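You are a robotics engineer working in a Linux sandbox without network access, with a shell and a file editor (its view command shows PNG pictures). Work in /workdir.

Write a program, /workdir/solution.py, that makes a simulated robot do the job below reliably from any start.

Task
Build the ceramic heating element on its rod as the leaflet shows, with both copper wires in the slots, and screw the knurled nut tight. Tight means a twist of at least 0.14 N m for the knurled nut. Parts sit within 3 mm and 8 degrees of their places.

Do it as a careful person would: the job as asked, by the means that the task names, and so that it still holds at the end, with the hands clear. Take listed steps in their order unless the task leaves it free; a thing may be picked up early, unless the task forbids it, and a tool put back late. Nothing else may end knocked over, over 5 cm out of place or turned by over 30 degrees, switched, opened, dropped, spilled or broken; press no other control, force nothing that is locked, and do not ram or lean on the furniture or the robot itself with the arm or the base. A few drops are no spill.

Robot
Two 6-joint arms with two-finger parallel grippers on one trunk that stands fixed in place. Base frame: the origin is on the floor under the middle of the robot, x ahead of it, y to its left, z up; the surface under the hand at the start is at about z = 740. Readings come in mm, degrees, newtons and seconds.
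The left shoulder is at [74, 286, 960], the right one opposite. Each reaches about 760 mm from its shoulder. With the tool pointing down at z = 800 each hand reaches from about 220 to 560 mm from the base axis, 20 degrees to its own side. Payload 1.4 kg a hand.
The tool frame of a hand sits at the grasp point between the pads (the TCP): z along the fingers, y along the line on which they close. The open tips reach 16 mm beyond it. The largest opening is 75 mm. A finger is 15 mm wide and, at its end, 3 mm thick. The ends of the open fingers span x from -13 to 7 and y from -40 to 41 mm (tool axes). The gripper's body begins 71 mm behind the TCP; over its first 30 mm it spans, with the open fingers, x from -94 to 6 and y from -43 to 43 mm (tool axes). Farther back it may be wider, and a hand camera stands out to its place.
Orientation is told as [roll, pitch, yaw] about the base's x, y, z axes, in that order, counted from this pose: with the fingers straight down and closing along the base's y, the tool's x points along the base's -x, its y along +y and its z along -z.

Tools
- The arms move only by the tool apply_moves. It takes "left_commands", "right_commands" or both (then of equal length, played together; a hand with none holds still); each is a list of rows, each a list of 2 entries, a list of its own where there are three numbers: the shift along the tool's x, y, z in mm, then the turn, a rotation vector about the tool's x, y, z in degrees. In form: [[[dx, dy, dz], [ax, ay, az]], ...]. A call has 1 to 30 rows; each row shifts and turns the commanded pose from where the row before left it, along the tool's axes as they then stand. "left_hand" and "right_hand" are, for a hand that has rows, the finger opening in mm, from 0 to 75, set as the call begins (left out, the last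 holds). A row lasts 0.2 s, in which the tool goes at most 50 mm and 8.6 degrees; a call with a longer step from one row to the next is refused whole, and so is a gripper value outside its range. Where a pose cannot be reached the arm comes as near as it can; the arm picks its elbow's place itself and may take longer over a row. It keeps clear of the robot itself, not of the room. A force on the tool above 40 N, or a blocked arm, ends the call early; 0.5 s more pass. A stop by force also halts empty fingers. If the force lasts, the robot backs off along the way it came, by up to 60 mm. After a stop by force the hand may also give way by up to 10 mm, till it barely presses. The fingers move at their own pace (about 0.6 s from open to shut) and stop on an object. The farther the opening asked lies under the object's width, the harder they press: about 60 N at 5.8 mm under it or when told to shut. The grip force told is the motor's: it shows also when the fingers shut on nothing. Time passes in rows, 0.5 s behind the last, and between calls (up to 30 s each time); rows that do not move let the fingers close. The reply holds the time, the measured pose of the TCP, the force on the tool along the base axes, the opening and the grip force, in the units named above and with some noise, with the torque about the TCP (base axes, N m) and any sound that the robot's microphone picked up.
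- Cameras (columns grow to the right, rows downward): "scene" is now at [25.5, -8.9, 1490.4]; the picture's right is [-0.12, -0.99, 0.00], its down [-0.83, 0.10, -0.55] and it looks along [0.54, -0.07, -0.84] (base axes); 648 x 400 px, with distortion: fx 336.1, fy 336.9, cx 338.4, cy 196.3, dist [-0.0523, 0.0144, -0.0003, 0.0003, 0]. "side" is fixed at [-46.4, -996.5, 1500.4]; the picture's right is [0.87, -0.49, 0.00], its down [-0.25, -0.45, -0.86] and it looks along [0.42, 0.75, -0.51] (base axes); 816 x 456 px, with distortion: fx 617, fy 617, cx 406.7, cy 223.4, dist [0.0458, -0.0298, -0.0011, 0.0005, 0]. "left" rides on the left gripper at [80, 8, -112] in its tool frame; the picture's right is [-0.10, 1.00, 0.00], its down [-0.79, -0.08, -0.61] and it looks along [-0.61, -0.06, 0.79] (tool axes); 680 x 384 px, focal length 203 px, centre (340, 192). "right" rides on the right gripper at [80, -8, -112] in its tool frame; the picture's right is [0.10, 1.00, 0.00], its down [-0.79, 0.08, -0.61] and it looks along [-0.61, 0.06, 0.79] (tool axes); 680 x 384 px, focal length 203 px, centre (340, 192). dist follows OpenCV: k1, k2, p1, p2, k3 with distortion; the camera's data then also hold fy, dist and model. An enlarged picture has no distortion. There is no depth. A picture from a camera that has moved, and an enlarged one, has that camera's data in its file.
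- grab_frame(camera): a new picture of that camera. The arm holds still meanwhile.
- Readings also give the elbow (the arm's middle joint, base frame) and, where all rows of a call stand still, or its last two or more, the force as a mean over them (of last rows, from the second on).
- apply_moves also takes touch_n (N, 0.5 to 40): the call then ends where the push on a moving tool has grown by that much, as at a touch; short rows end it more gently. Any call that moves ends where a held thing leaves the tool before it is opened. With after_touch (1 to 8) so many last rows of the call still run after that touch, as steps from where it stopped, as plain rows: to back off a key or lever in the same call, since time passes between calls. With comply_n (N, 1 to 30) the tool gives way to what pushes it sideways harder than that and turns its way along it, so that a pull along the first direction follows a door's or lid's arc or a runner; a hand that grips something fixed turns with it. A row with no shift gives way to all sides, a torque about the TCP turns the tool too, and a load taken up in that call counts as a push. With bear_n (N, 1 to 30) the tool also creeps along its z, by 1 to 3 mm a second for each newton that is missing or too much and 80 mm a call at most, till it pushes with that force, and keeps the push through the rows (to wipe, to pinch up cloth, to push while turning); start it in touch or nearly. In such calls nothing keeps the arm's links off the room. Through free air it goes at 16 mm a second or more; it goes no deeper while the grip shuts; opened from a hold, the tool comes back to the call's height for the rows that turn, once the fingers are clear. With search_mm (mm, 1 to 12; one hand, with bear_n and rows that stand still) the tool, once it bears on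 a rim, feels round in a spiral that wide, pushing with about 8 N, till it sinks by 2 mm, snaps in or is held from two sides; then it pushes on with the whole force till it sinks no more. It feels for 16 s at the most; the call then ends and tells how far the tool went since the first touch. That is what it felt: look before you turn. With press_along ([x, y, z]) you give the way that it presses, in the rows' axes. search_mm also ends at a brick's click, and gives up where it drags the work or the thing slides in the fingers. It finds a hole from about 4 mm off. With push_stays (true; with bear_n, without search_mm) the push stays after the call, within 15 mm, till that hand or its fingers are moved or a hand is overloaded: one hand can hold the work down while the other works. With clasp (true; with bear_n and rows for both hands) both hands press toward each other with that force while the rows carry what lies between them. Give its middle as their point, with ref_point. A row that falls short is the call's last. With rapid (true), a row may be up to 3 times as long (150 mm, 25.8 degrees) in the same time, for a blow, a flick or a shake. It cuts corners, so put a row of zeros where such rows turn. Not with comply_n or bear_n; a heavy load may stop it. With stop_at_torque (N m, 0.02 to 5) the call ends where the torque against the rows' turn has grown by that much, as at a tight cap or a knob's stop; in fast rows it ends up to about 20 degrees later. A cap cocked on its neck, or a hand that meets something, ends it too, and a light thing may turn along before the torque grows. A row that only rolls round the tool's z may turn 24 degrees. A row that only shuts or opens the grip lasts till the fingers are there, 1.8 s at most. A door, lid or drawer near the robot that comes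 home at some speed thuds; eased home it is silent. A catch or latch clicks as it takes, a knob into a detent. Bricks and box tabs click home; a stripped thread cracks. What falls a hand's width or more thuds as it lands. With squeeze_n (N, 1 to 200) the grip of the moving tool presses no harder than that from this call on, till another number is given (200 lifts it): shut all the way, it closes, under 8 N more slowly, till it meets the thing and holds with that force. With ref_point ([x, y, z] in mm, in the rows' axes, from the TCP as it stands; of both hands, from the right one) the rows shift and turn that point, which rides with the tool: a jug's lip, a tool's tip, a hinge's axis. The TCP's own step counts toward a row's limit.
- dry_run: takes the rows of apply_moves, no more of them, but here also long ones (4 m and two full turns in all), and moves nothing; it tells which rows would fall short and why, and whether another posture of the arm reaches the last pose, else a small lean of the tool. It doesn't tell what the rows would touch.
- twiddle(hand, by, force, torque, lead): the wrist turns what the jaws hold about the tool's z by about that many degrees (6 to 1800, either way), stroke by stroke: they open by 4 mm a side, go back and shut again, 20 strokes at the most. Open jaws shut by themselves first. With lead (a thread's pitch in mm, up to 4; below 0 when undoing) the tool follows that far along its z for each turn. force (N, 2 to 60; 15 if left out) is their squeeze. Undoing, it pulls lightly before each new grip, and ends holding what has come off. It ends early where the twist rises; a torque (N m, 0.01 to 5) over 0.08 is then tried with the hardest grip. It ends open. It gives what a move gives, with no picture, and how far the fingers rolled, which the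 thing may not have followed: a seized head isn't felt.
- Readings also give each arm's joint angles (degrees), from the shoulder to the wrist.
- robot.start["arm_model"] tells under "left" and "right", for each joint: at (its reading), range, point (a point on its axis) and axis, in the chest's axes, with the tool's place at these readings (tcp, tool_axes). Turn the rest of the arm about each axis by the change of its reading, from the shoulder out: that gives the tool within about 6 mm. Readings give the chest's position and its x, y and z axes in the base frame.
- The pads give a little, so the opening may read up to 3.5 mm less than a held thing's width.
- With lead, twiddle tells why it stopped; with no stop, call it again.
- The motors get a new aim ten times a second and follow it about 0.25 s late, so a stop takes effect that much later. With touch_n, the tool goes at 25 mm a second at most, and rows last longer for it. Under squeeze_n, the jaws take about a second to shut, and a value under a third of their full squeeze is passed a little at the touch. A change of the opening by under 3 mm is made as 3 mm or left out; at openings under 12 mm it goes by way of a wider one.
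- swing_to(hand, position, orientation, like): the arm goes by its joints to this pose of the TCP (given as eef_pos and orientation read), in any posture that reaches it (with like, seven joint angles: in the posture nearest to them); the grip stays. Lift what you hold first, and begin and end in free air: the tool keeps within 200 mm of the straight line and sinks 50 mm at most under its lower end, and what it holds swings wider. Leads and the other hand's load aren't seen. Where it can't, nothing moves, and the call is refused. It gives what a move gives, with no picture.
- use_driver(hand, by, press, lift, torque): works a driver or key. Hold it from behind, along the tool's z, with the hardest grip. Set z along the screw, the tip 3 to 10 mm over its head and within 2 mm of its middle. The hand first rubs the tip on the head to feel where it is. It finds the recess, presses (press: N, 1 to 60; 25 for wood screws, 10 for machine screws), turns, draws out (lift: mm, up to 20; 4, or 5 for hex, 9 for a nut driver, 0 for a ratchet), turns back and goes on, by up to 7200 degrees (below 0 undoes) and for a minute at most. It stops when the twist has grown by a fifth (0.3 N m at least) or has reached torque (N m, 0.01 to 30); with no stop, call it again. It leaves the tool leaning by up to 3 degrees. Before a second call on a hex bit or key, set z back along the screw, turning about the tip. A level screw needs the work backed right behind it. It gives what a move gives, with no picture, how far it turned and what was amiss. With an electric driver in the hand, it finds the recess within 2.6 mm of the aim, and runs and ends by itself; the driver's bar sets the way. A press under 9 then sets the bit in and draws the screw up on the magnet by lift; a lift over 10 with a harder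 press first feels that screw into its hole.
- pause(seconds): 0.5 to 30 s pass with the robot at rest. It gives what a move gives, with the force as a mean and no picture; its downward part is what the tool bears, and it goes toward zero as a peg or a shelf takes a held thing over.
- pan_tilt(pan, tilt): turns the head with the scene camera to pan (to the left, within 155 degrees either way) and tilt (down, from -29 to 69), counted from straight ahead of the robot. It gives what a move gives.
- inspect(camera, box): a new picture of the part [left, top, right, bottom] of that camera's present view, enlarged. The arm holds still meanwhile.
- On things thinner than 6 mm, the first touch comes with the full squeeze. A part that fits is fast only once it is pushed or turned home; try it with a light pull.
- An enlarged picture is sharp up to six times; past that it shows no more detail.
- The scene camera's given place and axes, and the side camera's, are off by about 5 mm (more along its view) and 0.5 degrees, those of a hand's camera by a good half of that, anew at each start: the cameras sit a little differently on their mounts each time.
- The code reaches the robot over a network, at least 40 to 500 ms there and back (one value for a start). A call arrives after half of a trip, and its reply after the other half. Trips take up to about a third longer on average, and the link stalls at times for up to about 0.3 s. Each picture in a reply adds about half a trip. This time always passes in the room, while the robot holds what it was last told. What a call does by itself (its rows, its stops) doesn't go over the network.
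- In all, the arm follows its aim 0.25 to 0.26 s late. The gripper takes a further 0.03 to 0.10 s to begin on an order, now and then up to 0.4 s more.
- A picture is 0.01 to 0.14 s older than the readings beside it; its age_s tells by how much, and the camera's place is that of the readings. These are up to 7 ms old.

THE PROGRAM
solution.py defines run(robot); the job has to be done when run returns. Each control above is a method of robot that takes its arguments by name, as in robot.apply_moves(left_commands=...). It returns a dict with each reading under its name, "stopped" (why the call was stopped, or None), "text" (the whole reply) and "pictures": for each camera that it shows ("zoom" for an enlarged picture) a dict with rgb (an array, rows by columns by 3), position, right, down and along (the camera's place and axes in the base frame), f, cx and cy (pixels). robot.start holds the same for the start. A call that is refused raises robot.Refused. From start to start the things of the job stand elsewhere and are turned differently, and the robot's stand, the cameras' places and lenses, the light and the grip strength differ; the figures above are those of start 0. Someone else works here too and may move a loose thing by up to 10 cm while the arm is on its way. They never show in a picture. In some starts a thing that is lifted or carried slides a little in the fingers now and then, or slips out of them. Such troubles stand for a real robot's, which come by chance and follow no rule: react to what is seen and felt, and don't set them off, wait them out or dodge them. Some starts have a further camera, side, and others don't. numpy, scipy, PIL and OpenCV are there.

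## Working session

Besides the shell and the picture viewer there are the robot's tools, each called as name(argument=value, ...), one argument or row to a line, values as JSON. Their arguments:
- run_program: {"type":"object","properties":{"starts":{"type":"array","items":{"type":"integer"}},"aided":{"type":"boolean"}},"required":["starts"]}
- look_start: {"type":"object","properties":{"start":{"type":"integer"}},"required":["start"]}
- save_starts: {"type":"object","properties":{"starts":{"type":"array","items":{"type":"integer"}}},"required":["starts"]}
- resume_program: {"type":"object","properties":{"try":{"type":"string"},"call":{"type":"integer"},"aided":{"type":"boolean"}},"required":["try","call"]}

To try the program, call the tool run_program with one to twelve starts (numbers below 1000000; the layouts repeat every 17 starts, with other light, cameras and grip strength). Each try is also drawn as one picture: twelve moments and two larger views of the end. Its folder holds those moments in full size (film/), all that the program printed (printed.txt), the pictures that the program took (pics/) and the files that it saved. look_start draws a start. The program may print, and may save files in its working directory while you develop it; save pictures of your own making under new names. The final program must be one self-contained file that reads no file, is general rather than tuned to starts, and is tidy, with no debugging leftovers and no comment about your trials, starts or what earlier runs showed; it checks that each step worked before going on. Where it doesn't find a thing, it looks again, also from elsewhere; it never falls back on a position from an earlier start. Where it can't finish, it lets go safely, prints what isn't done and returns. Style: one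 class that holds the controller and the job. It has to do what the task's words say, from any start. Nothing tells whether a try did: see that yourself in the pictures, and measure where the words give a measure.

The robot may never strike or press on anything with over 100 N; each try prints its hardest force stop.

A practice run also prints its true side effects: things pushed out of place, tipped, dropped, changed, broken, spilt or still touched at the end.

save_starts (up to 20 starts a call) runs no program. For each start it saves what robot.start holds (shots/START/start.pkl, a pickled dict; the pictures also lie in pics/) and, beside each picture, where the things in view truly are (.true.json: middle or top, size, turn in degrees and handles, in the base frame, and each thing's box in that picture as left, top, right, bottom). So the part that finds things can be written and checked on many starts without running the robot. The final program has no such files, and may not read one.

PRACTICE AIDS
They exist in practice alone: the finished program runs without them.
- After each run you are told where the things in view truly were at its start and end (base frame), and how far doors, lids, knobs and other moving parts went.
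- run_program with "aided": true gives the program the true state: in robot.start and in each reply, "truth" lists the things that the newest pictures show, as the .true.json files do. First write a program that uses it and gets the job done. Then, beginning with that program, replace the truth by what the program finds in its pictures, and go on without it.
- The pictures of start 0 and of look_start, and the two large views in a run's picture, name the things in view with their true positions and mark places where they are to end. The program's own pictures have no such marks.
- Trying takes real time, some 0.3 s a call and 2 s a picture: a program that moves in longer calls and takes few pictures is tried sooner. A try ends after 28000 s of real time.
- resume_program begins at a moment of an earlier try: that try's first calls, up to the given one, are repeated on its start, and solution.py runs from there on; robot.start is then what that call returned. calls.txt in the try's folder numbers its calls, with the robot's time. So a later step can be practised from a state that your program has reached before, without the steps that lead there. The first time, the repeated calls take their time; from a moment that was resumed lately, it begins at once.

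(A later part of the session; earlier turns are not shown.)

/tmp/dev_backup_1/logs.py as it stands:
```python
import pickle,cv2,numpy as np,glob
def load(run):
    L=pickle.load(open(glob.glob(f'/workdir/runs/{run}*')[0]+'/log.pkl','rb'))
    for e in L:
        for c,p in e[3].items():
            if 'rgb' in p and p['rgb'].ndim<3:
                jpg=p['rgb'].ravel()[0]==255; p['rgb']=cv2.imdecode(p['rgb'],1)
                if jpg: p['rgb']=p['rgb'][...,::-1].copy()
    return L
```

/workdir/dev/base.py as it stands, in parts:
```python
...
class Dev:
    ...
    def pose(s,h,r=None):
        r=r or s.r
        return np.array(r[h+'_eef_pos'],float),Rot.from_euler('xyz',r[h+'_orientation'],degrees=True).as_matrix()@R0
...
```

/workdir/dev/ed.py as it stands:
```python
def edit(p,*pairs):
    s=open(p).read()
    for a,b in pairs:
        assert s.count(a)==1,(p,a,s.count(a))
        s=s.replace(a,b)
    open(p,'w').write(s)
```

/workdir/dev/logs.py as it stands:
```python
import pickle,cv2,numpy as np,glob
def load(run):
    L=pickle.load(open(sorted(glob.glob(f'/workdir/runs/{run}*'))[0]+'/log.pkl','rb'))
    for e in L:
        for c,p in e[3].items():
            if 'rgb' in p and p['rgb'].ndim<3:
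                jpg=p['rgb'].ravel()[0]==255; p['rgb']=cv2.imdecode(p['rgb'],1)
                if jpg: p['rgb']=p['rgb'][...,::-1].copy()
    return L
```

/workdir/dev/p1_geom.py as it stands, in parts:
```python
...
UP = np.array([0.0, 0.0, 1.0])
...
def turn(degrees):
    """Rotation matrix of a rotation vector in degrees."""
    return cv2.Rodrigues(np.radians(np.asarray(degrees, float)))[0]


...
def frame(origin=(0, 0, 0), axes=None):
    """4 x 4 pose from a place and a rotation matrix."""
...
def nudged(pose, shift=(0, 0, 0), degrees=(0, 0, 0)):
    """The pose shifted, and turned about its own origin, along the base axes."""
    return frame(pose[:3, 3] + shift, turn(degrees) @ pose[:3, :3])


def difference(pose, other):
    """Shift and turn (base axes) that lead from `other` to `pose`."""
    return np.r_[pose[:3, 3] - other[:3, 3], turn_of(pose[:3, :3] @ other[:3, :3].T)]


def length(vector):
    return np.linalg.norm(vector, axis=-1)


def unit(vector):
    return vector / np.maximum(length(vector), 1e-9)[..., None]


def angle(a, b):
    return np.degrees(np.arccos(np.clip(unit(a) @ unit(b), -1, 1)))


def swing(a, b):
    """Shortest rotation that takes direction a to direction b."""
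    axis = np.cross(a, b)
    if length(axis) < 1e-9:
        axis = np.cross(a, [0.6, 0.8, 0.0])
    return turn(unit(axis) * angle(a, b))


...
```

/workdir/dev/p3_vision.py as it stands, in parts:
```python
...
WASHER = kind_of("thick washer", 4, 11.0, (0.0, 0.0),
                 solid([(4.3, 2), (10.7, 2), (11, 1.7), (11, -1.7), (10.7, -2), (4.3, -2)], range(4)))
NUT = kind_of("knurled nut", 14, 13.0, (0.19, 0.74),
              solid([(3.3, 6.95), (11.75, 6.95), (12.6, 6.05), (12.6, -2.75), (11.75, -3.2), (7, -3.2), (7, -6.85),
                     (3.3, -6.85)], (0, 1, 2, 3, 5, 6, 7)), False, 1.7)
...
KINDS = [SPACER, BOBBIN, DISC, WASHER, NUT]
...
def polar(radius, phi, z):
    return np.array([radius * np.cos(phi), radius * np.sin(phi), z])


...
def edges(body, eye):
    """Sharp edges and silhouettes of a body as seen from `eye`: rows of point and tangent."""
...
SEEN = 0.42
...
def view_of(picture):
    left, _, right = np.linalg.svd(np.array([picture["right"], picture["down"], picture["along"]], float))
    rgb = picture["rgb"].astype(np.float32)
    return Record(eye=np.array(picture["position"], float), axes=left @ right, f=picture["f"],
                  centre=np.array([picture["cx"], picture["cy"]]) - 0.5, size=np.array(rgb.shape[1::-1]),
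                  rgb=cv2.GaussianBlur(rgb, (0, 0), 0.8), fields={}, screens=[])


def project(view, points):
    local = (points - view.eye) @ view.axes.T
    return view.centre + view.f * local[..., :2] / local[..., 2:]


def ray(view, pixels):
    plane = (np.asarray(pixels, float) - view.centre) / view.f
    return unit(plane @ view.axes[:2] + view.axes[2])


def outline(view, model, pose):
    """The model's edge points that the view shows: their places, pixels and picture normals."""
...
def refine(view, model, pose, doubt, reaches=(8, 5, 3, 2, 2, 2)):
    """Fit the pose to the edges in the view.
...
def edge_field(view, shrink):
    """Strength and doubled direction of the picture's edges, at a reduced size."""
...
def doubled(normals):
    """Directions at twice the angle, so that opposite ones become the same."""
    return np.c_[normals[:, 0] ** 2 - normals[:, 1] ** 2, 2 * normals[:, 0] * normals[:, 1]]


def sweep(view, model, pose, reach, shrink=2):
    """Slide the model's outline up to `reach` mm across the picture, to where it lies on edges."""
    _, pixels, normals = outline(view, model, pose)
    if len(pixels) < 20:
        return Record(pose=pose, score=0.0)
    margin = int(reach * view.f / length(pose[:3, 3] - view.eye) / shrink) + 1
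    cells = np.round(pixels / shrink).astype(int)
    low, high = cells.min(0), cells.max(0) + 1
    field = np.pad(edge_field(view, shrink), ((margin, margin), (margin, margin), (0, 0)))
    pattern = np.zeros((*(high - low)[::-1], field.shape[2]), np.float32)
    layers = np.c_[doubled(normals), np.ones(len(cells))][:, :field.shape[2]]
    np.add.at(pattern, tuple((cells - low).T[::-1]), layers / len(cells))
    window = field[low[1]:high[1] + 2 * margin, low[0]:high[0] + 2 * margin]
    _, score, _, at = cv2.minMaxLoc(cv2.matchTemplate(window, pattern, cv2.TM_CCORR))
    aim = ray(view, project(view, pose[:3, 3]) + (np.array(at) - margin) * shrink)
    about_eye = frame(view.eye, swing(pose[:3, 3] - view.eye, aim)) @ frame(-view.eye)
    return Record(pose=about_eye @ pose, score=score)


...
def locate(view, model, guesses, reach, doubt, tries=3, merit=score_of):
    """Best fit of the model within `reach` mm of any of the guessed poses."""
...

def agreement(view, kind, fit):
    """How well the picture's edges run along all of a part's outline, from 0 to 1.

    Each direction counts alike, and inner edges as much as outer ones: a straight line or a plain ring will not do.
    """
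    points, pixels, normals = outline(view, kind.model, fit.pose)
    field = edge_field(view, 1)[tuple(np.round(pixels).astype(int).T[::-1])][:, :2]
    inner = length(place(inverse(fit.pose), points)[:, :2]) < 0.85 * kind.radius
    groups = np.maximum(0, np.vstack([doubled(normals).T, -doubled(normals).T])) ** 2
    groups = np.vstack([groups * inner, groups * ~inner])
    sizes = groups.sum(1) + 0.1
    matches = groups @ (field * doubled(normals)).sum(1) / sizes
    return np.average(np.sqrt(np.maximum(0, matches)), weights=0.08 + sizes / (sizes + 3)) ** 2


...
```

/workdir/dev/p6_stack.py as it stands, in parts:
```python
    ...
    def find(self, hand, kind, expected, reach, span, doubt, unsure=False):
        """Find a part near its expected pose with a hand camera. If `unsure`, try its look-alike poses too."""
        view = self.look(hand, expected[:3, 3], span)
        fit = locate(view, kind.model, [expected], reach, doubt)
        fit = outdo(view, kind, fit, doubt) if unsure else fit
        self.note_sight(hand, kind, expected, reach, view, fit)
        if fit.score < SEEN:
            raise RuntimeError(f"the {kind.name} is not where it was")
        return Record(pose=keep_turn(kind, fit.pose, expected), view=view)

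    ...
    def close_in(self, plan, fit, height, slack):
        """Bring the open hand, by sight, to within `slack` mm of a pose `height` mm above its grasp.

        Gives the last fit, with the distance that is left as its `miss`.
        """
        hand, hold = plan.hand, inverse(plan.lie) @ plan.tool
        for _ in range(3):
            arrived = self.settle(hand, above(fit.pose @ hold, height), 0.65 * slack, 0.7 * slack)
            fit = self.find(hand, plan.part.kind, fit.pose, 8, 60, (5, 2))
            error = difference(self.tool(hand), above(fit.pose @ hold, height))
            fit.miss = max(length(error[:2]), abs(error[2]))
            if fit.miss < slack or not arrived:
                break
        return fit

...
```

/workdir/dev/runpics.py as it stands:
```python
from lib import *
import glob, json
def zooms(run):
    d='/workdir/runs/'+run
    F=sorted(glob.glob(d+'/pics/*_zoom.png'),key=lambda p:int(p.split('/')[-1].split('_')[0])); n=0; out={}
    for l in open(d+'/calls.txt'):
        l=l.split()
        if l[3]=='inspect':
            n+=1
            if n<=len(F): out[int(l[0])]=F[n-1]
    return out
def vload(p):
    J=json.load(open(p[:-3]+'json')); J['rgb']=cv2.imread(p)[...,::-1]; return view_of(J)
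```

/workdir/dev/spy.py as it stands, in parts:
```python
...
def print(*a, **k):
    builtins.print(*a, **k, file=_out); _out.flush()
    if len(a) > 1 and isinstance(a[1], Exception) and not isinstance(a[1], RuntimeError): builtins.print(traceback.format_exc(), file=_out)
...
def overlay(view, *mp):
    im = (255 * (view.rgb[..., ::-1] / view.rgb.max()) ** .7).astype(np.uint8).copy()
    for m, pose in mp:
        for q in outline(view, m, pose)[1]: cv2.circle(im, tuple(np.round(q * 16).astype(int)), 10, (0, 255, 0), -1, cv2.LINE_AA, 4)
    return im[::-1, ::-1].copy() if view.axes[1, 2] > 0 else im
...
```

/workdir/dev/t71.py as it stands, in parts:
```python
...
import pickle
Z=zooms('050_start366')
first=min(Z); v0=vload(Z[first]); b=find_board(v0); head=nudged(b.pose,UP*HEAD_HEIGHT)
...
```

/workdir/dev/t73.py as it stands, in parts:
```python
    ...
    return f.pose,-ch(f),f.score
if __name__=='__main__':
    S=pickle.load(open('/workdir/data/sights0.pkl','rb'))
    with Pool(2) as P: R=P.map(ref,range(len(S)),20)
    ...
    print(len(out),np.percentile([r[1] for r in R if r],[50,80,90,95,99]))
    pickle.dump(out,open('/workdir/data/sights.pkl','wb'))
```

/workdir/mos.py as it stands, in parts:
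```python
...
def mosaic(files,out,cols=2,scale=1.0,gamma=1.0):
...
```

```bash
cd /workdir/dev && cat > t74.py <<'EOF'
from runpics import *
import lib,pickle,sys,collections
from multiprocessing import Pool
cv2.setNumThreads(1)
K={k.name[-6:]:k for k in KINDS}
def vof(s): return vload(s['file']) if 'file' in s else view_of(dict(s['pic'],rgb=cv2.imdecode(s['pic']['rgb'],1)[...,::-1]))
BAL=[0]
def sweep2(view, model, pose, reach, shrink=2):
    _, pixels, normals = outline(view, model, pose)
    if len(pixels) < 20:
        return Record(pose=pose, score=0.0)
    margin = int(reach * view.f / length(pose[:3, 3] - view.eye) / shrink) + 1
    cells = np.round(pixels / shrink).astype(int)
    low, high = cells.min(0), cells.max(0) + 1
    field = np.pad(edge_field(view, shrink), ((margin, margin), (margin, margin), (0, 0)))
    pattern = np.zeros((*(high - low)[::-1], field.shape[2]), np.float32)
    layers = np.c_[doubled(normals), np.ones(len(cells))][:, :field.shape[2]]
    w=1-BAL[0]*doubled(normals)@doubled(normals).mean(0)
    np.add.at(pattern, tuple((cells - low).T[::-1]), layers *w[:,None]/ w.sum())
    window = field[low[1]:high[1] + 2 * margin, low[0]:high[0] + 2 * margin]
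    _, score, _, at = cv2.minMaxLoc(cv2.matchTemplate(window, pattern, cv2.TM_CCORR))
    aim = ray(view, project(view, pose[:3, 3]) + (np.array(at) - margin) * shrink)
    about_eye = frame(view.eye, swing(pose[:3, 3] - view.eye, aim)) @ frame(-view.eye)
    return Record(pose=about_eye @ pose, score=score)
lib.sweep=sweep2
def base(v,kind,g,s,bal=0,merit=None,doubt=None):
    BAL[0]=bal
    reach,d={30:(30,(20,5)),24:(24,(20,5)),12:(12,(5,3))}.get(s['reach'],(8,(5,2)))
    if s['held']: d=(5,4,.1 if kind is WASHER else 3)
    return locate(v,kind.model,[g],reach,doubt or d,3,merit or score_of)
def ag(v,kind): return lambda f:f.score+agreement(v,kind,f)
def near(v,kind,g,s,k): 
    sig=20 if s['reach']>20 else 5
    return lambda f:f.score+agreement(v,kind,f)-k*(length(f.pose[:3,3]-g[:3,3])/sig)**2
V={'now':base,'bal':lambda v,k,g,s:base(v,k,g,s,1),'bal+ag':lambda v,k,g,s:base(v,k,g,s,1,ag(v,k)),
   'bal+near':lambda v,k,g,s:base(v,k,g,s,1,near(v,k,g,s,.03))}
def one(n):
    s=S[n]; kind=K[s['kind']]; v=vof(s); r=np.random.default_rng(n); far=s['reach']>20
    g=nudged(s['pose'],r.normal(0,8 if far else 1.6,3),r.normal(0,3.5 if far else 1,3))
    sight=unit(s['pose'][:3,3]-v.eye); out={}
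    if s['held'] and kind is WASHER: g=nudged(g,-sight*(sight@(g-s['pose'])[:3,3]))
    for name,fn in V.items():
        f=fn(v,kind,g,s); d=f.pose[:3,3]-s['pose'][:3,3]
        out[name]=(length(np.cross(d,sight)),d@sight,angle(f.pose[:3,2],s['pose'][:3,2]),f.score)
    return out
def special():
    Z=zooms('050_start366'); X=[]
    for c in (341,370,430,502):
        v=vload(Z[c]); f=locate(v,NUT.model,[frame([451,-230,746],swing(UP,np.array([-.09,-.84,.54])))],8,(5,3))
        X+=[dict(run='050_366',i=c,kind='ed nut',reach=30,held=False,file=Z[c],pose=f.pose,truth=())]*6
    return X
def dataset():
    S=pickle.load(open('/workdir/data/sights.pkl','rb'))
    S=[s for s in S if not(s['run']=='051_start366' and 414<s['i']<440)]
    for s in pickle.load(open('/workdir/data/sights0.pkl','rb')):
        if s['run']=='051_start366' and s['i'] in (417,423,431):
            good=[q for q in S if q['run']=='051_start366' and q['i']==413][0]; v=vof(s)
            f=locate(v,NUT.model,[good['pose']],8,(5,2,1)); S+=[dict(s,pose=f.pose,run='051_366')]*6
            print(s['i'],f.score,agreement(v,NUT,f),difference(f.pose,good['pose']))
    return S+special()
def report(R):
    for name in V:
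        bad=[n for n,r in enumerate(R) if r[name][0]>2.5 or abs(r[name][1])>(12 if S[n]['reach']>20 else 5) or r[name][2]>10 or r[name][3]<SEEN]
        print(name,len(bad),'of',len(R),dict(collections.Counter((S[n]['kind'][-4:],S[n]['reach']>20) for n in bad)),'rms depth %.2f'%np.sqrt(np.mean([r[name][1]**2 for n,r in enumerate(R) if n not in bad])))
        print('    ',[(S[n]['run'].replace('start',''),S[n]['i'],*np.round(R[n][name][:3]).astype(int).tolist(),round(R[n][name][3],2)) for n in bad][:40])
if __name__=='__main__':
    S=dataset()
    with Pool(2) as P: R=P.map(one,range(len(S)),20)
    report(R)
EOF
export OMP_NUM_THREADS=1 OPENBLAS_NUM_THREADS=1 && time python3 t74.py
```

```text
Traceback (most recent call last):
  File "/workdir/dev/t74.py", line 67, in <module>
    S=dataset()
  File "/workdir/dev/t74.py", line 57, in dataset
    good=[q for q in S if q['run']=='051_start366' and q['i']==413][0]; v=vof(s)
         ~~~~~~~~~~~~~~~~~~~~~~~~~~~~~~~~~~~~~~~~~~~~~~~~~~~~~~~~~~^^^
IndexError: list index out of range

real	0m0.800s
user	0m0.395s
sys	0m0.262s
```

```bash
cd /workdir/dev && sed -i "s/q\['i'\]==413\]\[0\]; v=vof(s)/q['i']==410][0]; good=dict(pose=nudged(good['pose'],[1.2,-.3,2])); v=vof(s)/" t74.py && export OMP_NUM_THREADS=1 OPENBLAS_NUM_THREADS=1 && time python3 t74.py
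```

```text
417 0.5860897305049002 0.2913273363306319 [ 2.11  0.77  0.05 -0.57 -0.84  0.61]
423 0.4987861121967338 0.17320983149536967 [ 2.59  0.95 -0.35  0.14 -0.37  0.94]
431 0.5453381516233203 0.31015783193046625 [ 1.83  0.97 -0.06 -0.44 -0.47  0.64]
now 36 of 1491 {('bbin', True): 6, ('sher', True): 2, ('disc', True): 3, ('acer', True): 5, (' nut', False): 13, (' nut', True): 7} rms depth 0.65
     [('025_0', 90, 3, 23, 7, 0.25), ('025_16', 344, 12, 6, 12, 0.38), ('026_8', 167, 2, -5, 6, 0.39), ('027_206', 140, 1, 10, 3, 0.38), ('027_209', 86, 0, 2, 4, 0.35), ('027_210', 246, 32, -14, 4, 0.41), ('027_217', 140, 3, 12, 9, 0.33), ('027_220', 237, 2, 14, 4, 0.39), ('028_222', 346, 1, 8, 5, 0.4), ('028_223', 311, 3, 1, 8, 0.36), ('028_229', 82, 1, -1, 8, 0.35), ('031_254', 37, 38, 19, 9, 0.74), ('031_254', 358, 3, 25, 9, 0.37), ('047_322', 40, 45, -31, 9, 0.72), ('047_322', 52, 40, 34, 9, 0.67), ('051_373', 66, 3, 2, 9, 0.28), ('051_366', 417, 9, 8, 2, 0.3), ('051_366', 417, 1, 9, 0, 0.65), ('051_366', 417, 8, 5, 3, 0.31), ('051_366', 417, 7, -10, 2, 0.28), ('051_366', 417, 9, -1, 2, 0.28), ('051_366', 417, 8, -3, 3, 0.26), ('051_366', 423, 1, 9, 1, 0.59), ('051_366', 423, 10, 6, 4, 0.32), ('051_366', 423, 0, 8, 1, 0.59), ('051_366', 431, 1, 9, 0, 0.61), ('051_366', 431, 9, -2, 4, 0.38), ('051_366', 431, 9, 2, 1, 0.37), ('051_366', 431, 1, 10, 0, 0.63), ('050_366', 341, 18, 16, 6, 0.19), ('050_366', 341, 16, 13, 11, 0.36), ('050_366', 341, 18, 30, 8, 0.21), ('050_366', 370, 17, 15, 11, 0.32), ('050_366', 370, 17, 36, 11, 0.34), ('050_366', 370, 0, 6, 4, 0.38), ('050_366', 502, 16, 35, 9, 0.42)]
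bal 22 of 1491 {('bbin', True): 5, ('sher', True): 3, ('disc', True): 1, ('acer', True): 4, (' nut', False): 9} rms depth 0.61
     [('025_0', 90, 3, 23, 7, 0.25), ('025_16', 344, 12, 6, 12, 0.38), ('025_4', 186, 1, 3, 13, 0.34), ('026_8', 167, 2, -5, 6, 0.39), ('027_206', 140, 1, 10, 3, 0.38), ('027_209', 86, 0, 2, 4, 0.35), ('027_210', 246, 35, -32, 5, 0.41), ('027_217', 140, 3, 16, 8, 0.31), ('028_223', 311, 3, 1, 8, 0.36), ('028_229', 82, 1, -1, 6, 0.37), ('031_254', 37, 8, 12, 11, 0.7), ('047_322', 52, 2, -2, 7, 0.41), ('051_373', 66, 3, 2, 9, 0.28), ('051_366', 417, 1, 10, 0, 0.65), ('051_366', 417, 1, 9, 0, 0.65), ('051_366', 417, 0, 7, 0, 0.62), ('051_366', 417, 1, 9, 0, 0.64), ('051_366', 417, 10, 8, 5, 0.52), ('051_366', 423, 1, 8, 1, 0.59), ('051_366', 423, 10, 4, 3, 0.32), ('051_366', 423, 0, 8, 1, 0.59), ('051_366', 431, 1, 9, 0, 0.61)]
bal+ag 25 of 1491 {('bbin', True): 5, ('sher', True): 3, ('disc', True): 1, ('acer', True): 4, (' nut', False): 12} rms depth 0.67
     [('025_0', 90, 2, 0, 10, 0.24), ('025_16', 344, 12, 6, 12, 0.38), ('025_4', 186, 1, 3, 13, 0.34), ('026_8', 167, 2, -5, 6, 0.39), ('027_206', 140, 1, 10, 3, 0.38), ('027_209', 86, 0, 2, 4, 0.35), ('027_210', 246, 35, -32, 5, 0.41), ('027_217', 140, 3, 16, 8, 0.31), ('028_223', 311, 3, 1, 8, 0.36), ('028_229', 82, 1, -1, 6, 0.37), ('031_254', 37, 8, 14, 11, 0.7), ('047_322', 52, 2, -2, 7, 0.41), ('051_373', 66, 4, 2, 10, 0.28), ('051_366', 417, 1, 10, 0, 0.65), ('051_366', 417, 1, 9, 0, 0.65), ('051_366', 417, 0, 7, 0, 0.62), ('051_366', 417, 1, 9, 0, 0.64), ('051_366', 417, 10, 8, 5, 0.52), ('051_366', 423, 1, 8, 1, 0.59), ('051_366', 423, 10, 4, 3, 0.32), ('051_366', 423, 1, 9, 0, 0.6), ('051_366', 423, 0, 8, 1, 0.59), ('051_366', 431, 1, 9, 0, 0.62), ('051_366', 431, 1, 9, 0, 0.61), ('051_366',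 431, 1, 10, 0, 0.63)]
bal+near 20 of 1491 {('bbin', True): 5, ('sher', True): 3, ('disc', True): 1, ('acer', True): 4, (' nut', False): 7} rms depth 0.69
     [('025_0', 90, 2, 0, 10, 0.24), ('025_16', 344, 12, 6, 12, 0.38), ('025_4', 186, 1, 3, 13, 0.34), ('026_8', 167, 2, -5, 6, 0.39), ('027_206', 140, 1, 10, 3, 0.38), ('027_209', 86, 0, 2, 4, 0.35), ('027_210', 246, 35, -32, 5, 0.41), ('027_217', 140, 2, 6, 8, 0.29), ('028_223', 311, 3, 1, 8, 0.36), ('028_229', 82, 1, -1, 6, 0.37), ('031_254', 37, 8, 14, 11, 0.7), ('047_322', 52, 2, -2, 7, 0.41), ('051_373', 66, 4, 2, 10, 0.28), ('051_366', 417, 1, 10, 0, 0.65), ('051_366', 417, 0, 7, 0, 0.62), ('051_366', 417, 10, 8, 5, 0.52), ('051_366', 423, 1, 8, 1, 0.59), ('051_366', 423, 10, 4, 3, 0.32), ('051_366', 423, 0, 8, 1, 0.59), ('051_366', 431, 1, 9, 0, 0.61)]
real	2m48.785s
user	5m30.430s
sys	0m0.288s
```

```bash
cd /workdir/dev && cat > t75.py <<'EOF'
import t74
from t74 import *
def two(v,kind,g,s,dd=1.2,reach=8,always=True):
    BAL[0]=1
    if s['reach']>20:
        f=locate(v,kind.model,[g],s['reach'],(20,5))
        if always or f.score<.55: f=max(f,locate(v,kind.model,[f.pose],8,(20,5)),key=score_of)
        return f
    if s['held'] or s['reach']==12: return base(v,kind,g,s,1)
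    return locate(v,kind.model,[g],reach,(5,2,dd))
def tilted(v,kind,g,s):
    BAL[0]=1
    if s['reach']>20:
        f=locate(v,kind.model,[g],s['reach'],(20,5))
        if f.score<.55:
            G=[nudged(g,degrees=polar(9,b,0)@g[:3,:3].T) for b in np.radians(range(0,360,60))]
            f=max(f,locate(v,kind.model,G,s['reach'],(20,5),8),key=score_of)
        return f
    return two(v,kind,g,s,1.2,6)
V.clear(); V.update(two=two,tilted=tilted)
if __name__=='__main__':
    t74.S=S=dataset()
    with Pool(2) as P: R=P.map(one,range(len(S)),20)
    report(R)
EOF
export OMP_NUM_THREADS=1 OPENBLAS_NUM_THREADS=1 && time python3 t75.py
```

```text
417 0.5860897305049002 0.2913273363306319 [ 2.11  0.77  0.05 -0.57 -0.84  0.61]
423 0.4987861121967338 0.17320983149536967 [ 2.59  0.95 -0.35  0.14 -0.37  0.94]
431 0.5453381516233203 0.31015783193046625 [ 1.83  0.97 -0.06 -0.44 -0.47  0.64]
two 15 of 1491 {('bbin', True): 2, ('sher', True): 2, ('bbin', False): 1, ('acer', False): 1, (' nut', False): 7, ('acer', True): 2} rms depth 0.61
     [('025_0', 90, 4, 25, 3, 0.32), ('025_16', 344, 12, 4, 13, 0.4), ('025_3', 57, 1, -1, 3, 0.38), ('027_210', 246, 35, -32, 4, 0.42), ('027_217', 140, 4, 23, 8, 0.32), ('031_245', 36, 1, 2, 2, 0.36), ('031_252', 463, 0, -1, 4, 0.37), ('031_254', 37, 8, 12, 11, 0.7), ('031_254', 518, 0, 1, 0, 0.41), ('047_322', 52, 2, -2, 7, 0.41), ('051_366', 417, 9, 4, 2, 0.25), ('051_366', 417, 8, -3, 3, 0.26), ('051_366', 417, 9, 2, 3, 0.24), ('051_366', 423, 11, 0, 3, 0.27), ('051_366', 431, 1, 6, 0, 0.55)]
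tilted 9 of 1491 {('bbin', False): 1, ('acer', False): 1, (' nut', False): 6, ('acer', True): 1} rms depth 0.61
     [('025_3', 57, 1, -1, 3, 0.38), ('031_245', 36, 1, 2, 2, 0.36), ('031_252', 463, 0, -1, 4, 0.37), ('031_254', 37, 8, 12, 11, 0.7), ('031_254', 518, 0, 1, 0, 0.41), ('051_366', 417, 9, 4, 2, 0.25), ('051_366', 417, 8, -3, 2, 0.2), ('051_366', 417, 7, 2, 3, 0.32), ('051_366', 431, 1, 6, 0, 0.55)]
real	1m20.619s
user	2m37.443s
sys	0m0.240s
```

```bash
cd /workdir/dev && cat > t76.py <<'EOF'
from t74 import *
S=dataset(); ims=[]
def big(v,pose,dots=True):
    c=project(v,pose[:3,3]).astype(int); x0,y0=c[0]-110,c[1]-70
    im=(255*(v.rgb[y0:y0+140,x0:x0+220,::-1]/v.rgb[y0:y0+140,x0:x0+220].max())**.7).astype(np.uint8); im=cv2.resize(im,None,fx=3,fy=3,interpolation=cv2.INTER_CUBIC)
    if dots:
        for q in outline(v,NUT.model,pose)[1]: cv2.circle(im,tuple(np.round(((q-[x0,y0])*3+1)*16).astype(int)),14,(0,255,0),-1,cv2.LINE_AA,4)
    return im[::-1,::-1].copy()
for i in (417,431):
    s=[q for q in S if q['run']=='051_366' and q['i']==i][0]; v=vof(s); BAL[0]=1
    ims+=[big(v,s['pose'],False),big(v,s['pose'])]
    for dz in (-6,-3,0,3,6,9):
        g=nudged(s['pose'],dz*unit(s['pose'][:3,3]-v.eye)); w=sweep2(v,NUT.model,g,2); f=refine(v,NUT.model,w.pose,(5,6,.5)); print(i,dz,round(w.score,2),round(f.score,2),round(agreement(v,NUT,f),2),difference(f.pose,s['pose']))
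        if dz in(-3,3): ims.append(big(v,f.pose))
mosaic(ims,'/workdir/pics/m1.png',2,0.9)
EOF
python3 t76.py
```

```text
417 0.5860897305049002 0.2913273363306319 [ 2.11  0.77  0.05 -0.57 -0.84  0.61]
423 0.4987861121967338 0.17320983149536967 [ 2.59  0.95 -0.35  0.14 -0.37  0.94]
431 0.5453381516233203 0.31015783193046625 [ 1.83  0.97 -0.06 -0.44 -0.47  0.64]
417 -6 0.26 0.56 0.18 [-1.13  5.01  2.96  0.16 -0.01  0.11]
417 -3 0.32 0.62 0.25 [-0.83  2.45  1.47 -0.03  0.03  0.02]
417 0 0.35 0.59 0.28 [-0.06  0.04  0.03 -0.04 -0.03 -0.01]
417 3 0.33 0.55 0.25 [ 0.56 -2.52 -1.49 -0.1   0.08 -0.08]
417 6 0.34 0.57 0.3 [ 0.58 -5.27 -3.03 -0.06  0.21 -0.15]
417 9 0.37 0.65 0.34 [ 1.5  -7.7  -4.51 -0.1   0.28 -0.11]
431 -6 0.29 0.5 0.2 [-1.01  5.06  3.02  0.18 -0.16  0.17]
431 -3 0.39 0.62 0.26 [-0.73  2.42  1.48  0.12 -0.1  -0.07]
431 0 0.4 0.56 0.31 [ 0.11  0.04  0.01 -0.01 -0.04 -0.02]
431 3 0.39 0.55 0.28 [ 0.61 -2.49 -1.48 -0.01 -0.11 -0.05]
431 6 0.37 0.54 0.27 [ 0.96 -5.19 -3.03  0.06 -0.17 -0.09]
431 9 0.37 0.62 0.29 [ 1.34 -7.71 -4.52  0.02 -0.01 -0.28]
```

View /workdir/pics/m1.png

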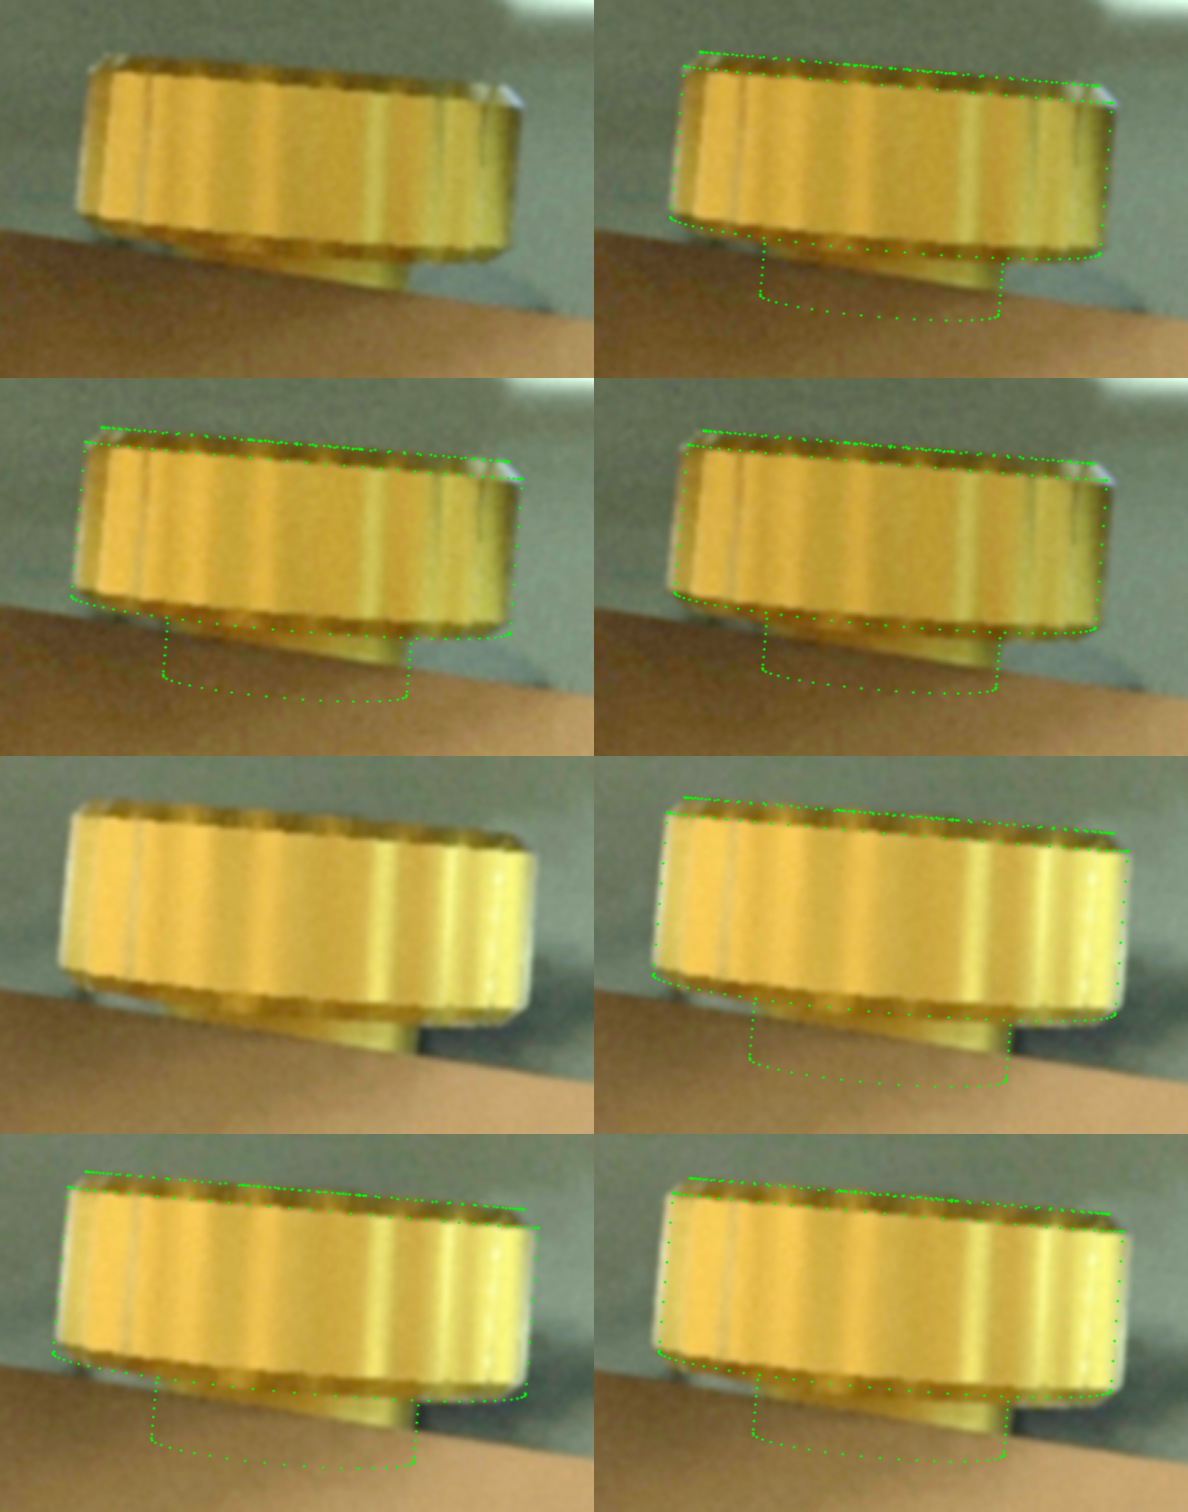

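```bash
cd /workdir && mkdir -p bak/dev_c && cp dev/p[0-9]_*.py bak/dev_c/ && cd dev && python3 - <<'EOF'
from ed import edit
edit('p3_vision.py',
('''    """Slide the model's outline up to `reach` mm across the picture, to where it lies on edges."""
''','''    """Slide the model's outline up to `reach` mm across the picture, to where it lies on edges.

    Its rarer directions weigh more, or a flat outline would take to any straight edge.
    """
'''),
('''    np.add.at(pattern, tuple((cells - low).T[::-1]), layers / len(cells))
''','''    weights = 1 - doubled(normals) @ doubled(normals).mean(0)
    np.add.at(pattern, tuple((cells - low).T[::-1]), layers * weights[:, None] / weights.sum())
'''),
('''def agreement(view, kind, fit):
''','''def track(view, model, expected, reach, doubt):
    """Fit of the model near its expected pose. Only where that is poor are other tilts and distances tried."""
    fit = locate(view, model, [expected], reach, doubt)
    if fit.score > SEEN + 0.08:
        return fit
    tilted = [expected @ frame(axes=turn(polar(2 * doubt[1], phi, 0))) for phi in np.radians(range(0, 360, 60))]
    wider = locate(view, model, [expected, *tilted], reach, doubt[:2], 8)
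    return wider if wider.score > fit.score + 0.1 * (fit.score > SEEN) else fit


def agreement(view, kind, fit):
'''))
edit('p6_stack.py',
('fit = locate(view, kind.model, [expected], reach, doubt)\n','fit = track(view, kind.model, expected, reach, doubt)\n'),
('fit.pose, 8, 60, (5, 2))','fit.pose, 8, 60, (5, 2, 1.2))'))
EOF
cat > t77.py <<'EOF'
import t74,lib
orig=t74.sweep
from t74 import *
def new(v,kind,g,s):
    lib.sweep=orig
    if s['held']: return locate(v,kind.model,[g],8,(5,4,.1 if kind is WASHER else 3))
    reach,d={30:(30,(20,5)),24:(24,(20,5)),12:(12,(5,3))}.get(s['reach'],(8,(5,2,1.2)))
    return track(v,kind.model,g,reach,d)
def old(v,kind,g,s):
    lib.sweep=sweep2; return base(v,kind,g,s)
V.clear(); V.update(old=old,new=new)
if __name__=='__main__':
    S=dataset(); t74.S=S=S+S
    with Pool(2) as P: R=P.map(one,range(len(S)),20)
    report(R)
EOF
export OMP_NUM_THREADS=1 OPENBLAS_NUM_THREADS=1 && time python3 t77.py
```

```text
417 0.5860897305049002 0.2913273363306319 [ 2.11  0.77  0.05 -0.57 -0.84  0.61]
423 0.4987861121967338 0.17320983149536967 [ 2.59  0.95 -0.35  0.14 -0.37  0.94]
431 0.5453381516233203 0.31015783193046625 [ 1.83  0.97 -0.06 -0.44 -0.47  0.64]
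old 81 of 2982 {('bbin', True): 13, ('sher', True): 4, ('disc', True): 6, ('acer', True): 10, (' nut', False): 26, (' nut', True): 22} rms depth 0.64
     [('025_0', 90, 3, 23, 7, 0.25), ('025_16', 344, 12, 6, 12, 0.38), ('026_8', 167, 2, -5, 6, 0.39), ('027_206', 140, 1, 10, 3, 0.38), ('027_209', 86, 0, 2, 4, 0.35), ('027_210', 246, 32, -14, 4, 0.41), ('027_217', 140, 3, 12, 9, 0.33), ('027_220', 237, 2, 14, 4, 0.39), ('028_222', 346, 1, 8, 5, 0.4), ('028_223', 311, 3, 1, 8, 0.36), ('028_229', 82, 1, -1, 8, 0.35), ('031_254', 37, 38, 19, 9, 0.74), ('031_254', 358, 3, 25, 9, 0.37), ('047_322', 40, 45, -31, 9, 0.72), ('047_322', 52, 40, 34, 9, 0.67), ('051_373', 66, 3, 2, 9, 0.28), ('051_366', 417, 9, 8, 2, 0.3), ('051_366', 417, 1, 9, 0, 0.65), ('051_366', 417, 8, 5, 3, 0.31), ('051_366', 417, 7, -10, 2, 0.28), ('051_366', 417, 9, -1, 2, 0.28), ('051_366', 417, 8, -3, 3, 0.26), ('051_366', 423, 1, 9, 1, 0.59), ('051_366', 423, 10, 6, 4, 0.32), ('051_366', 423, 0, 8, 1, 0.59), ('051_366', 431, 1, 9, 0, 0.61), ('051_366', 431, 9, -2, 4, 0.38), ('051_366', 431, 9, 2, 1, 0.37), ('051_366', 431, 1, 10, 0, 0.63), ('050_366', 341, 18, 16, 6, 0.19), ('050_366', 341, 16, 13, 11, 0.36), ('050_366', 341, 18, 30, 8, 0.21), ('050_366', 370, 17, 15, 11, 0.32), ('050_366', 370, 17, 36, 11, 0.34), ('050_366', 370, 0, 6, 4, 0.38), ('050_366', 502, 16, 35, 9, 0.42), ('025_2', 266, 19, 9, 9, 0.38), ('025_6', 94, 5, 22, 11, 0.27), ('026_11', 258, 7, 4, 10, 0.43), ('026_9', 154, 3, 18, 4, 0.46)]
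new 15 of 2982 {('acer', True): 3, (' nut', False): 9, (' nut', True): 2, ('bbin', True): 1} rms depth 0.62
     [('031_254', 37, 8, 12, 11, 0.7), ('051_366', 417, 1, 10, 0, 0.65), ('051_366', 417, 0, 7, 0, 0.62), ('051_366', 417, 1, 10, 2, 0.61), ('051_366', 423, 1, 8, 1, 0.59), ('051_366', 423, 1, 8, 1, 0.6), ('051_366', 431, 1, 6, 0, 0.55), ('027_214', 305, 19, 33, 3, 0.44), ('031_248', 113, 33, 8, 26, 0.49), ('031_252', 489, 8, 0, 10, 0.41), ('031_254', 37, 34, -9, 1, 0.63), ('047_322', 58, 25, -35, 11, 0.76), ('051_366', 417, 1, 9, 0, 0.65), ('051_366', 417, 1, 9, 2, 0.57), ('051_366', 417, 1, 10, 2, 0.62)]
real	2m41.833s
user	5m14.537s
sys	0m0.312s
```

```bash
cd /workdir/dev && cat > t78.py <<'EOF'
from t77 import *
S=dataset(); S=S+S; ims=[]
for n,s in enumerate(S):
    if (s['run'].replace('start',''),s['i']) in (('031_254',37),('047_322',58),('047_322',40),('027_214',305),('031_248',113),('031_252',489)):
        kind=K[s['kind']]; v=vof(s); r=np.random.default_rng(n); g=nudged(s['pose'],r.normal(0,8,3),r.normal(0,3.5,3)); f=new(v,kind,g,s)
        if length(difference(f.pose,s['pose'])[:3])>7:
            print(s['run'],s['i'],s['score'],difference(g,s['pose']),f.score); ims+=[overlay(v,(kind.model,s['pose'])),overlay(v,(kind.model,f.pose))]
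mosaic(ims,'/workdir/pics/m1.png',4,0.55)
EOF
python3 t78.py
```

```text
417 0.5860897305049002 0.2913273363306319 [ 2.11  0.77  0.05 -0.57 -0.84  0.61]
423 0.4987861121967338 0.17320983149536967 [ 2.59  0.95 -0.35  0.14 -0.37  0.94]
431 0.5453381516233203 0.31015783193046625 [ 1.83  0.97 -0.06 -0.44 -0.47  0.64]
031_start254 37 0.94 [ -1.12 -10.67  -2.54   0.31  -7.96  -2.65] 0.7023339226483237
027_start214 305 0.68 [ 13.9   -5.79 -21.51  -2.66   1.65 -10.63] 0.4406794925584391
031_start248 113 0.76 [ 1.44 -8.22  8.82 -0.25  6.78  6.61] 0.4926312615879056
031_start252 489 0.67 [ -3.5   -9.56 -25.56   1.09  -1.31  -0.96] 0.4053960742548511
031_start254 37 0.94 [11.34  7.54 -7.69  1.79 -2.84 -1.61] 0.6254462174309017
047_start322 58 0.94 [-1.95 -7.48  4.04  8.69 -5.54  1.96] 0.7584165596476599
```

View /workdir/pics/m1.png

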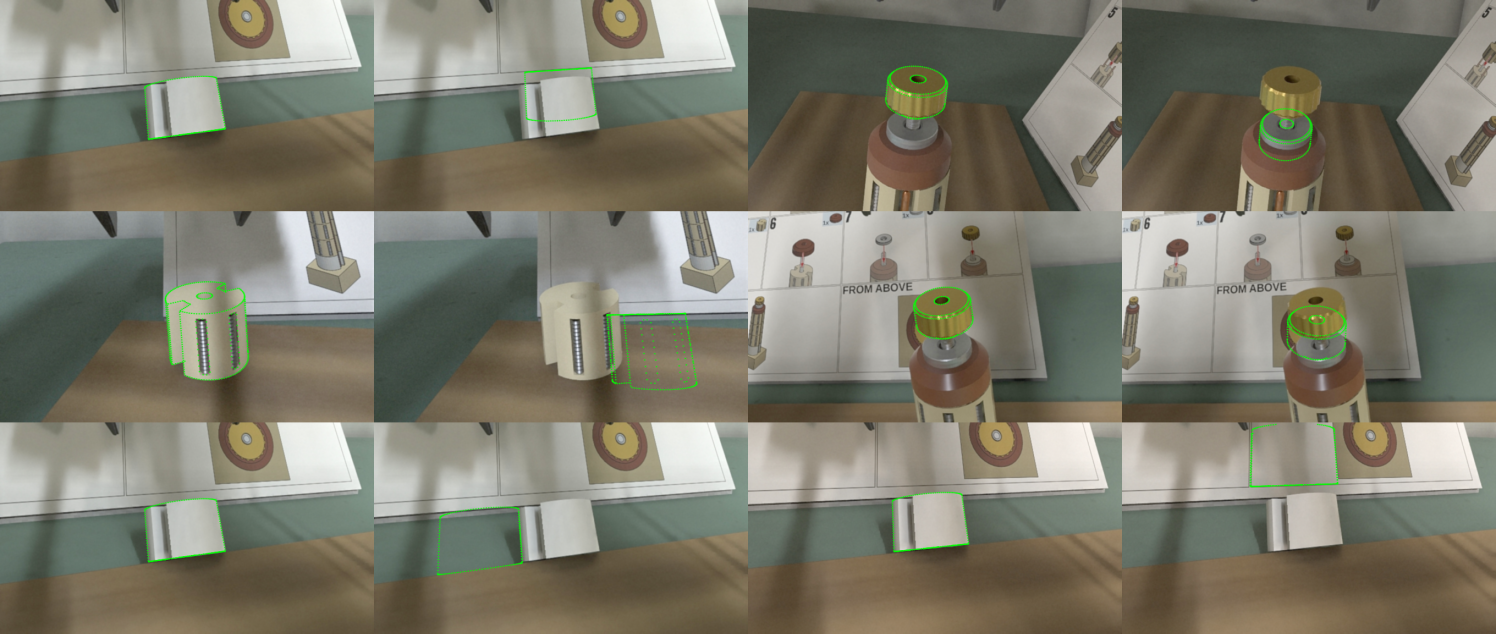

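```bash
cd /workdir/dev && python3 - <<'EOF'
from ed import edit
edit('p3_vision.py',
('''def track(view, model, expected, reach, doubt):
    """Fit of the model near its expected pose. Only where that is poor are other tilts and distances tried."""
    fit = locate(view, model, [expected], reach, doubt)
    if fit.score > SEEN + 0.08:
''','''def track(view, model, expected, reach, doubt, unsure):
    """Fit of the model near its expected pose. If that is poor, or if `unsure`, try other tilts and distances too."""
    fit = max((locate(view, model, [expected], reach * share, doubt) for share in (0.35, 1)), key=score_of)
    if fit.score > SEEN + 0.08 and not unsure:
'''))
edit('p6_stack.py',('fit = track(view, kind.model, expected, reach, doubt)\n','fit = track(view, kind.model, expected, reach, doubt, unsure)\n'))
edit('t77.py',("g,reach,d)","g,reach,d,reach==30)"),("V.update(old=old,new=new)","V.update(new=new)"))
EOF
export OMP_NUM_THREADS=1 OPENBLAS_NUM_THREADS=1 && time python3 t77.py; cat rodset.py | head -40; grep -l "rodset\|fingers.pkl" *.py
```

```text
417 0.5860897305049002 0.2913273363306319 [ 2.11  0.77  0.05 -0.57 -0.84  0.61]
423 0.4987861121967338 0.17320983149536967 [ 2.59  0.95 -0.35  0.14 -0.37  0.94]
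431 0.5453381516233203 0.31015783193046625 [ 1.83  0.97 -0.06 -0.44 -0.47  0.64]
new 6 of 2982 {(' nut', False): 3, (' nut', True): 2, ('acer', True): 1} rms depth 0.62
     [('051_366', 423, 1, 8, 1, 0.59), ('051_366', 423, 1, 8, 1, 0.6), ('051_366', 431, 1, 6, 0, 0.55), ('027_214', 305, 19, 33, 3, 0.44), ('031_252', 489, 8, 0, 10, 0.41), ('031_254', 37, 34, -9, 1, 0.63)]
import sys,re,os; sys.path.insert(0,'/workdir/dev')
from lib import *
def cases(run):
    L=load(run); txt=open(sorted(glob.glob(f'/workdir/runs/{run}*'))[0]+'/out.txt').read()
    rods=sorted({int(m) for m in re.findall(r'\[(\d+) \d+s\]\s+rod fit',txt)}); out=[]
    s=Job(Record(start=dict(L[0][2],pictures=L[0][3])))
    seen={}
    for i,e in enumerate(L):
        for n in {t['name'] for t in e[2].get('truth',[])}: seen[n]=[t for t in e[2]['truth'] if t['name']==n]
        if i in rods and i-1 not in rods and 'element head' in seen:
            H=seen['element head'][0]; tip=np.array(H['centre'])+[0,0,81]
            held=[t for t in L[i-1][2].get('truth',[]) if t['centre'][2]>918 and t['name'] in [k.name for k in KINDS]]
            if not held or L[i-1][0]!='inspect': continue
            t=held[0]; kind=[k for k in KINDS if k.name==t['name']][0]; hand=e[1]['camera']
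            on=[q for q in e[2]['truth'] if q['name'] in [k.name for k in KINDS] and length(np.array(q['centre'][:2])-tip[:2])<4 and q['centre'][2]<912]
            top=max([q['centre'][2] for q in on],default=0); stacked={0:0,789:1,814:2,842:3,870:4,890:5,898:6}.get(int(top))
            if stacked is None or ORDER[stacked] is not kind: continue
            V=[view_of(L[j][3]['zoom']) for j in (i-1,i)+((i+1,) if i+1 in rods else ())]
            tool=frame(V[0].eye,V[0].axes.T)@inverse(s.mounts[hand])
            fit=locate(V[0],kind.model,[frame(place(tool,[3,0,11]),turn([0,0,t['yaw']+d])) for d in (-5,0,5)],10,(6,5),6)
            fit=refine(V[0],kind.model,fit.pose,(5,4))
            out.append(Record(run=run,i=i,kind=kind.name,stacked=stacked,hand=hand,pics=[{k:(v if k!='rgb' else cv2.imencode('.png',v)[1]) for k,v in L[j][3]['zoom'].items()} for j in range(i-1,i-1+len(V))],part=fit.pose,score=fit.score,rel=np.array(t['centre'])-tip,tip=tip,az=heading(tool[:3,2]),tilt=t['tilt'],htilt=H['tilt']))
    return out
def views(c): return [view_of(dict(p,rgb=cv2.imdecode(p['rgb'],1))) for p in c.pics]
if __name__=='__main__':
    C=pickle.load(open('/tmp/rodset.pkl','rb')) if os.path.exists('/tmp/rodset.pkl') else []
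    for run in sys.argv[1:]:
        try: c=cases(run)
        except Exception as e: print(run,e); continue
        C=[x for x in C if x.run!=run]+c; print(run,[(x.i,x.stacked,len(x.pics),round(x.az),round(x.score,2)) for x in c])
    pickle.dump(C,open('/tmp/rodset.pkl','wb'))
rodset.py
t36.py
t37.py
t55.py
t56.py
real	4m27.216s
user	8m41.240s
sys	0m0.281s
```

```bash
cd /workdir/dev && cat t56.py t37.py t61.py; ls -la /tmp/rodset.pkl
```

```text
import sys,re; sys.path.insert(0,'dev')
from lib import *
S=pickle.load(open('/workdir/data/fingers.pkl','rb'))
def tv(r):
    p=dict(r['pic']); p['rgb']=cv2.imdecode(p['rgb'],1)[...,::-1].copy(); v=view_of(p); v.eye=r['mount'][:3,3].copy(); v.axes=r['mount'][:3,:3].T.copy(); return v
if __name__=='__main__':
    ims=[]
    for r in [r for r in S if not r['held'] and r['kind']=='washer'][:8]:
        v=tv(r)
        for side in (1,-1):
            z,y=np.mgrid[-8:22:.1,-6:11:.1]
            P=np.dstack([7+0*y,side*(y+r['gap']/2)+r['y'],z]); im=colours_at(v,P); im=(255*(im/255)**.55).astype(np.uint8)[...,::-1].copy()
            cv2.line(im,(60,0),(60,300),(0,255,0),1); cv2.line(im,(0,240),(170,240),(0,255,0),1); cv2.putText(im,r['run'][-5:]+r['hand'][0]+str(side),(2,12),0,.4,(0,255,255)); ims.append(im)
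    mosaic(ims,'pics/m1.png',8)
    for k in sorted({(r['run'],r['hand']) for r in S}): 
        g=[r['gap'] for r in S if (r['run'],r['hand'])==k and r['held'] and r['kind'] in('bobbin','spacer')]
        if g: print(round(np.median(g),1),end=' ')
import sys,warnings,time; sys.path.insert(0,'dev'); warnings.simplefilter('ignore')
from rodset import *
C=pickle.load(open('/tmp/rodset.pkl','rb')); N=turn([0,0,-90]); rng=np.random.default_rng(int(sys.argv[1])); rows=[]; t0=time.time()
for c in C:
    V=views(c); kind=ORDER[c.stacked]; far=c.rel[2]-kind.height/2>17
    for v in V[1:]: v.screens=[(partial(inside,kind.model[0]),c.part)]
    true=frame(c.part[:3,3]-c.rel,N); Z=turn([0,0,-c.az])
    err=lambda h:(Z@(N@place(inverse(h),c.part[:3,3])-c.rel))
    s=Job.__new__(Job); s.stacked=c.stacked; it=iter(V[1:]); s.rod_view=lambda *a:next(it)
    prior=nudged(true,np.clip(rng.normal(0,9,3),-17,17),rng.normal(0,1.5,3)*[0,0,1]) if far or 1 else true
    f=s.sight_rod(c.hand,prior,24); h=f.pose
    if not far:
        it=iter(V[1:]); f=s.sight_rod(c.hand,nudged(h,Z.T@[rng.normal(0,3),rng.normal(0,1),rng.normal(0,1)]),5); h=f.pose
    if len(V)==3: h=s.sight_tip(c.hand,h)
    e=err(h)*[c.stacked!=5,1,1]; rows.append([c.stacked,far,*e,f.score])
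    if length(e)>(6 if far else 3): print(c.run,c.i,c.stacked,'far' if far else 'near',round(c.az),e,round(f.score,2),(prior-true)[:3,3])
R=np.array(rows)
for far in (1,0):
  for n in range(7):
    sel=(R[:,0]==n)&(R[:,1]==far); print(far,n,sel.sum(),R[sel,2:].mean(0),R[sel,2:].std(0))
print(time.time()-t0)
import sys,time; sys.path.insert(0,'/workdir/dev')
from fake import *
from multiprocessing import Pool
class T(Job):
    def park(s,h): pass
    def travel(s,*a): raise RuntimeError('missing')
    def can_reach(s,*a): return True
def one(n):
    cv2.setNumThreads(1)
    f=Fake(n); s=T(f); s.find_head(); t=time.process_time(); s.survey(SPACER); t=time.process_time()-t; out=[]
    for p in s.loose:
        tr=min((t for t in f.truth if t['name']==p.kind.name),key=lambda t:length(p.pose[:3,3]-t['centre']))
        out.append(f"{p.kind.name[-3:]} {length(p.pose[:3,3]-tr['centre']):.0f}"+(f"/{wrapped(heading(p.pose[:3,0])-tr['yaw'],180):.0f}" if p.kind.slots else '')+f" {p.score:.2f}")
    d={k:v for k,v in s.__dict__.items() if k in('arms','head','loose','posts','mounts','aim')}
    return f"{n%17} {f.n} {t:.0f}s "+' | '.join(sorted(out)),d
if __name__=='__main__':
    with Pool(2) as P: R=P.map(one,STARTS,1)
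    for r in R: print(r[0])
    pickle.dump({n:r[1] for n,r in zip(STARTS,R)},open('/workdir/data/layouts.pkl','wb'))ls: cannot access '/tmp/rodset.pkl': No such file or directory
```

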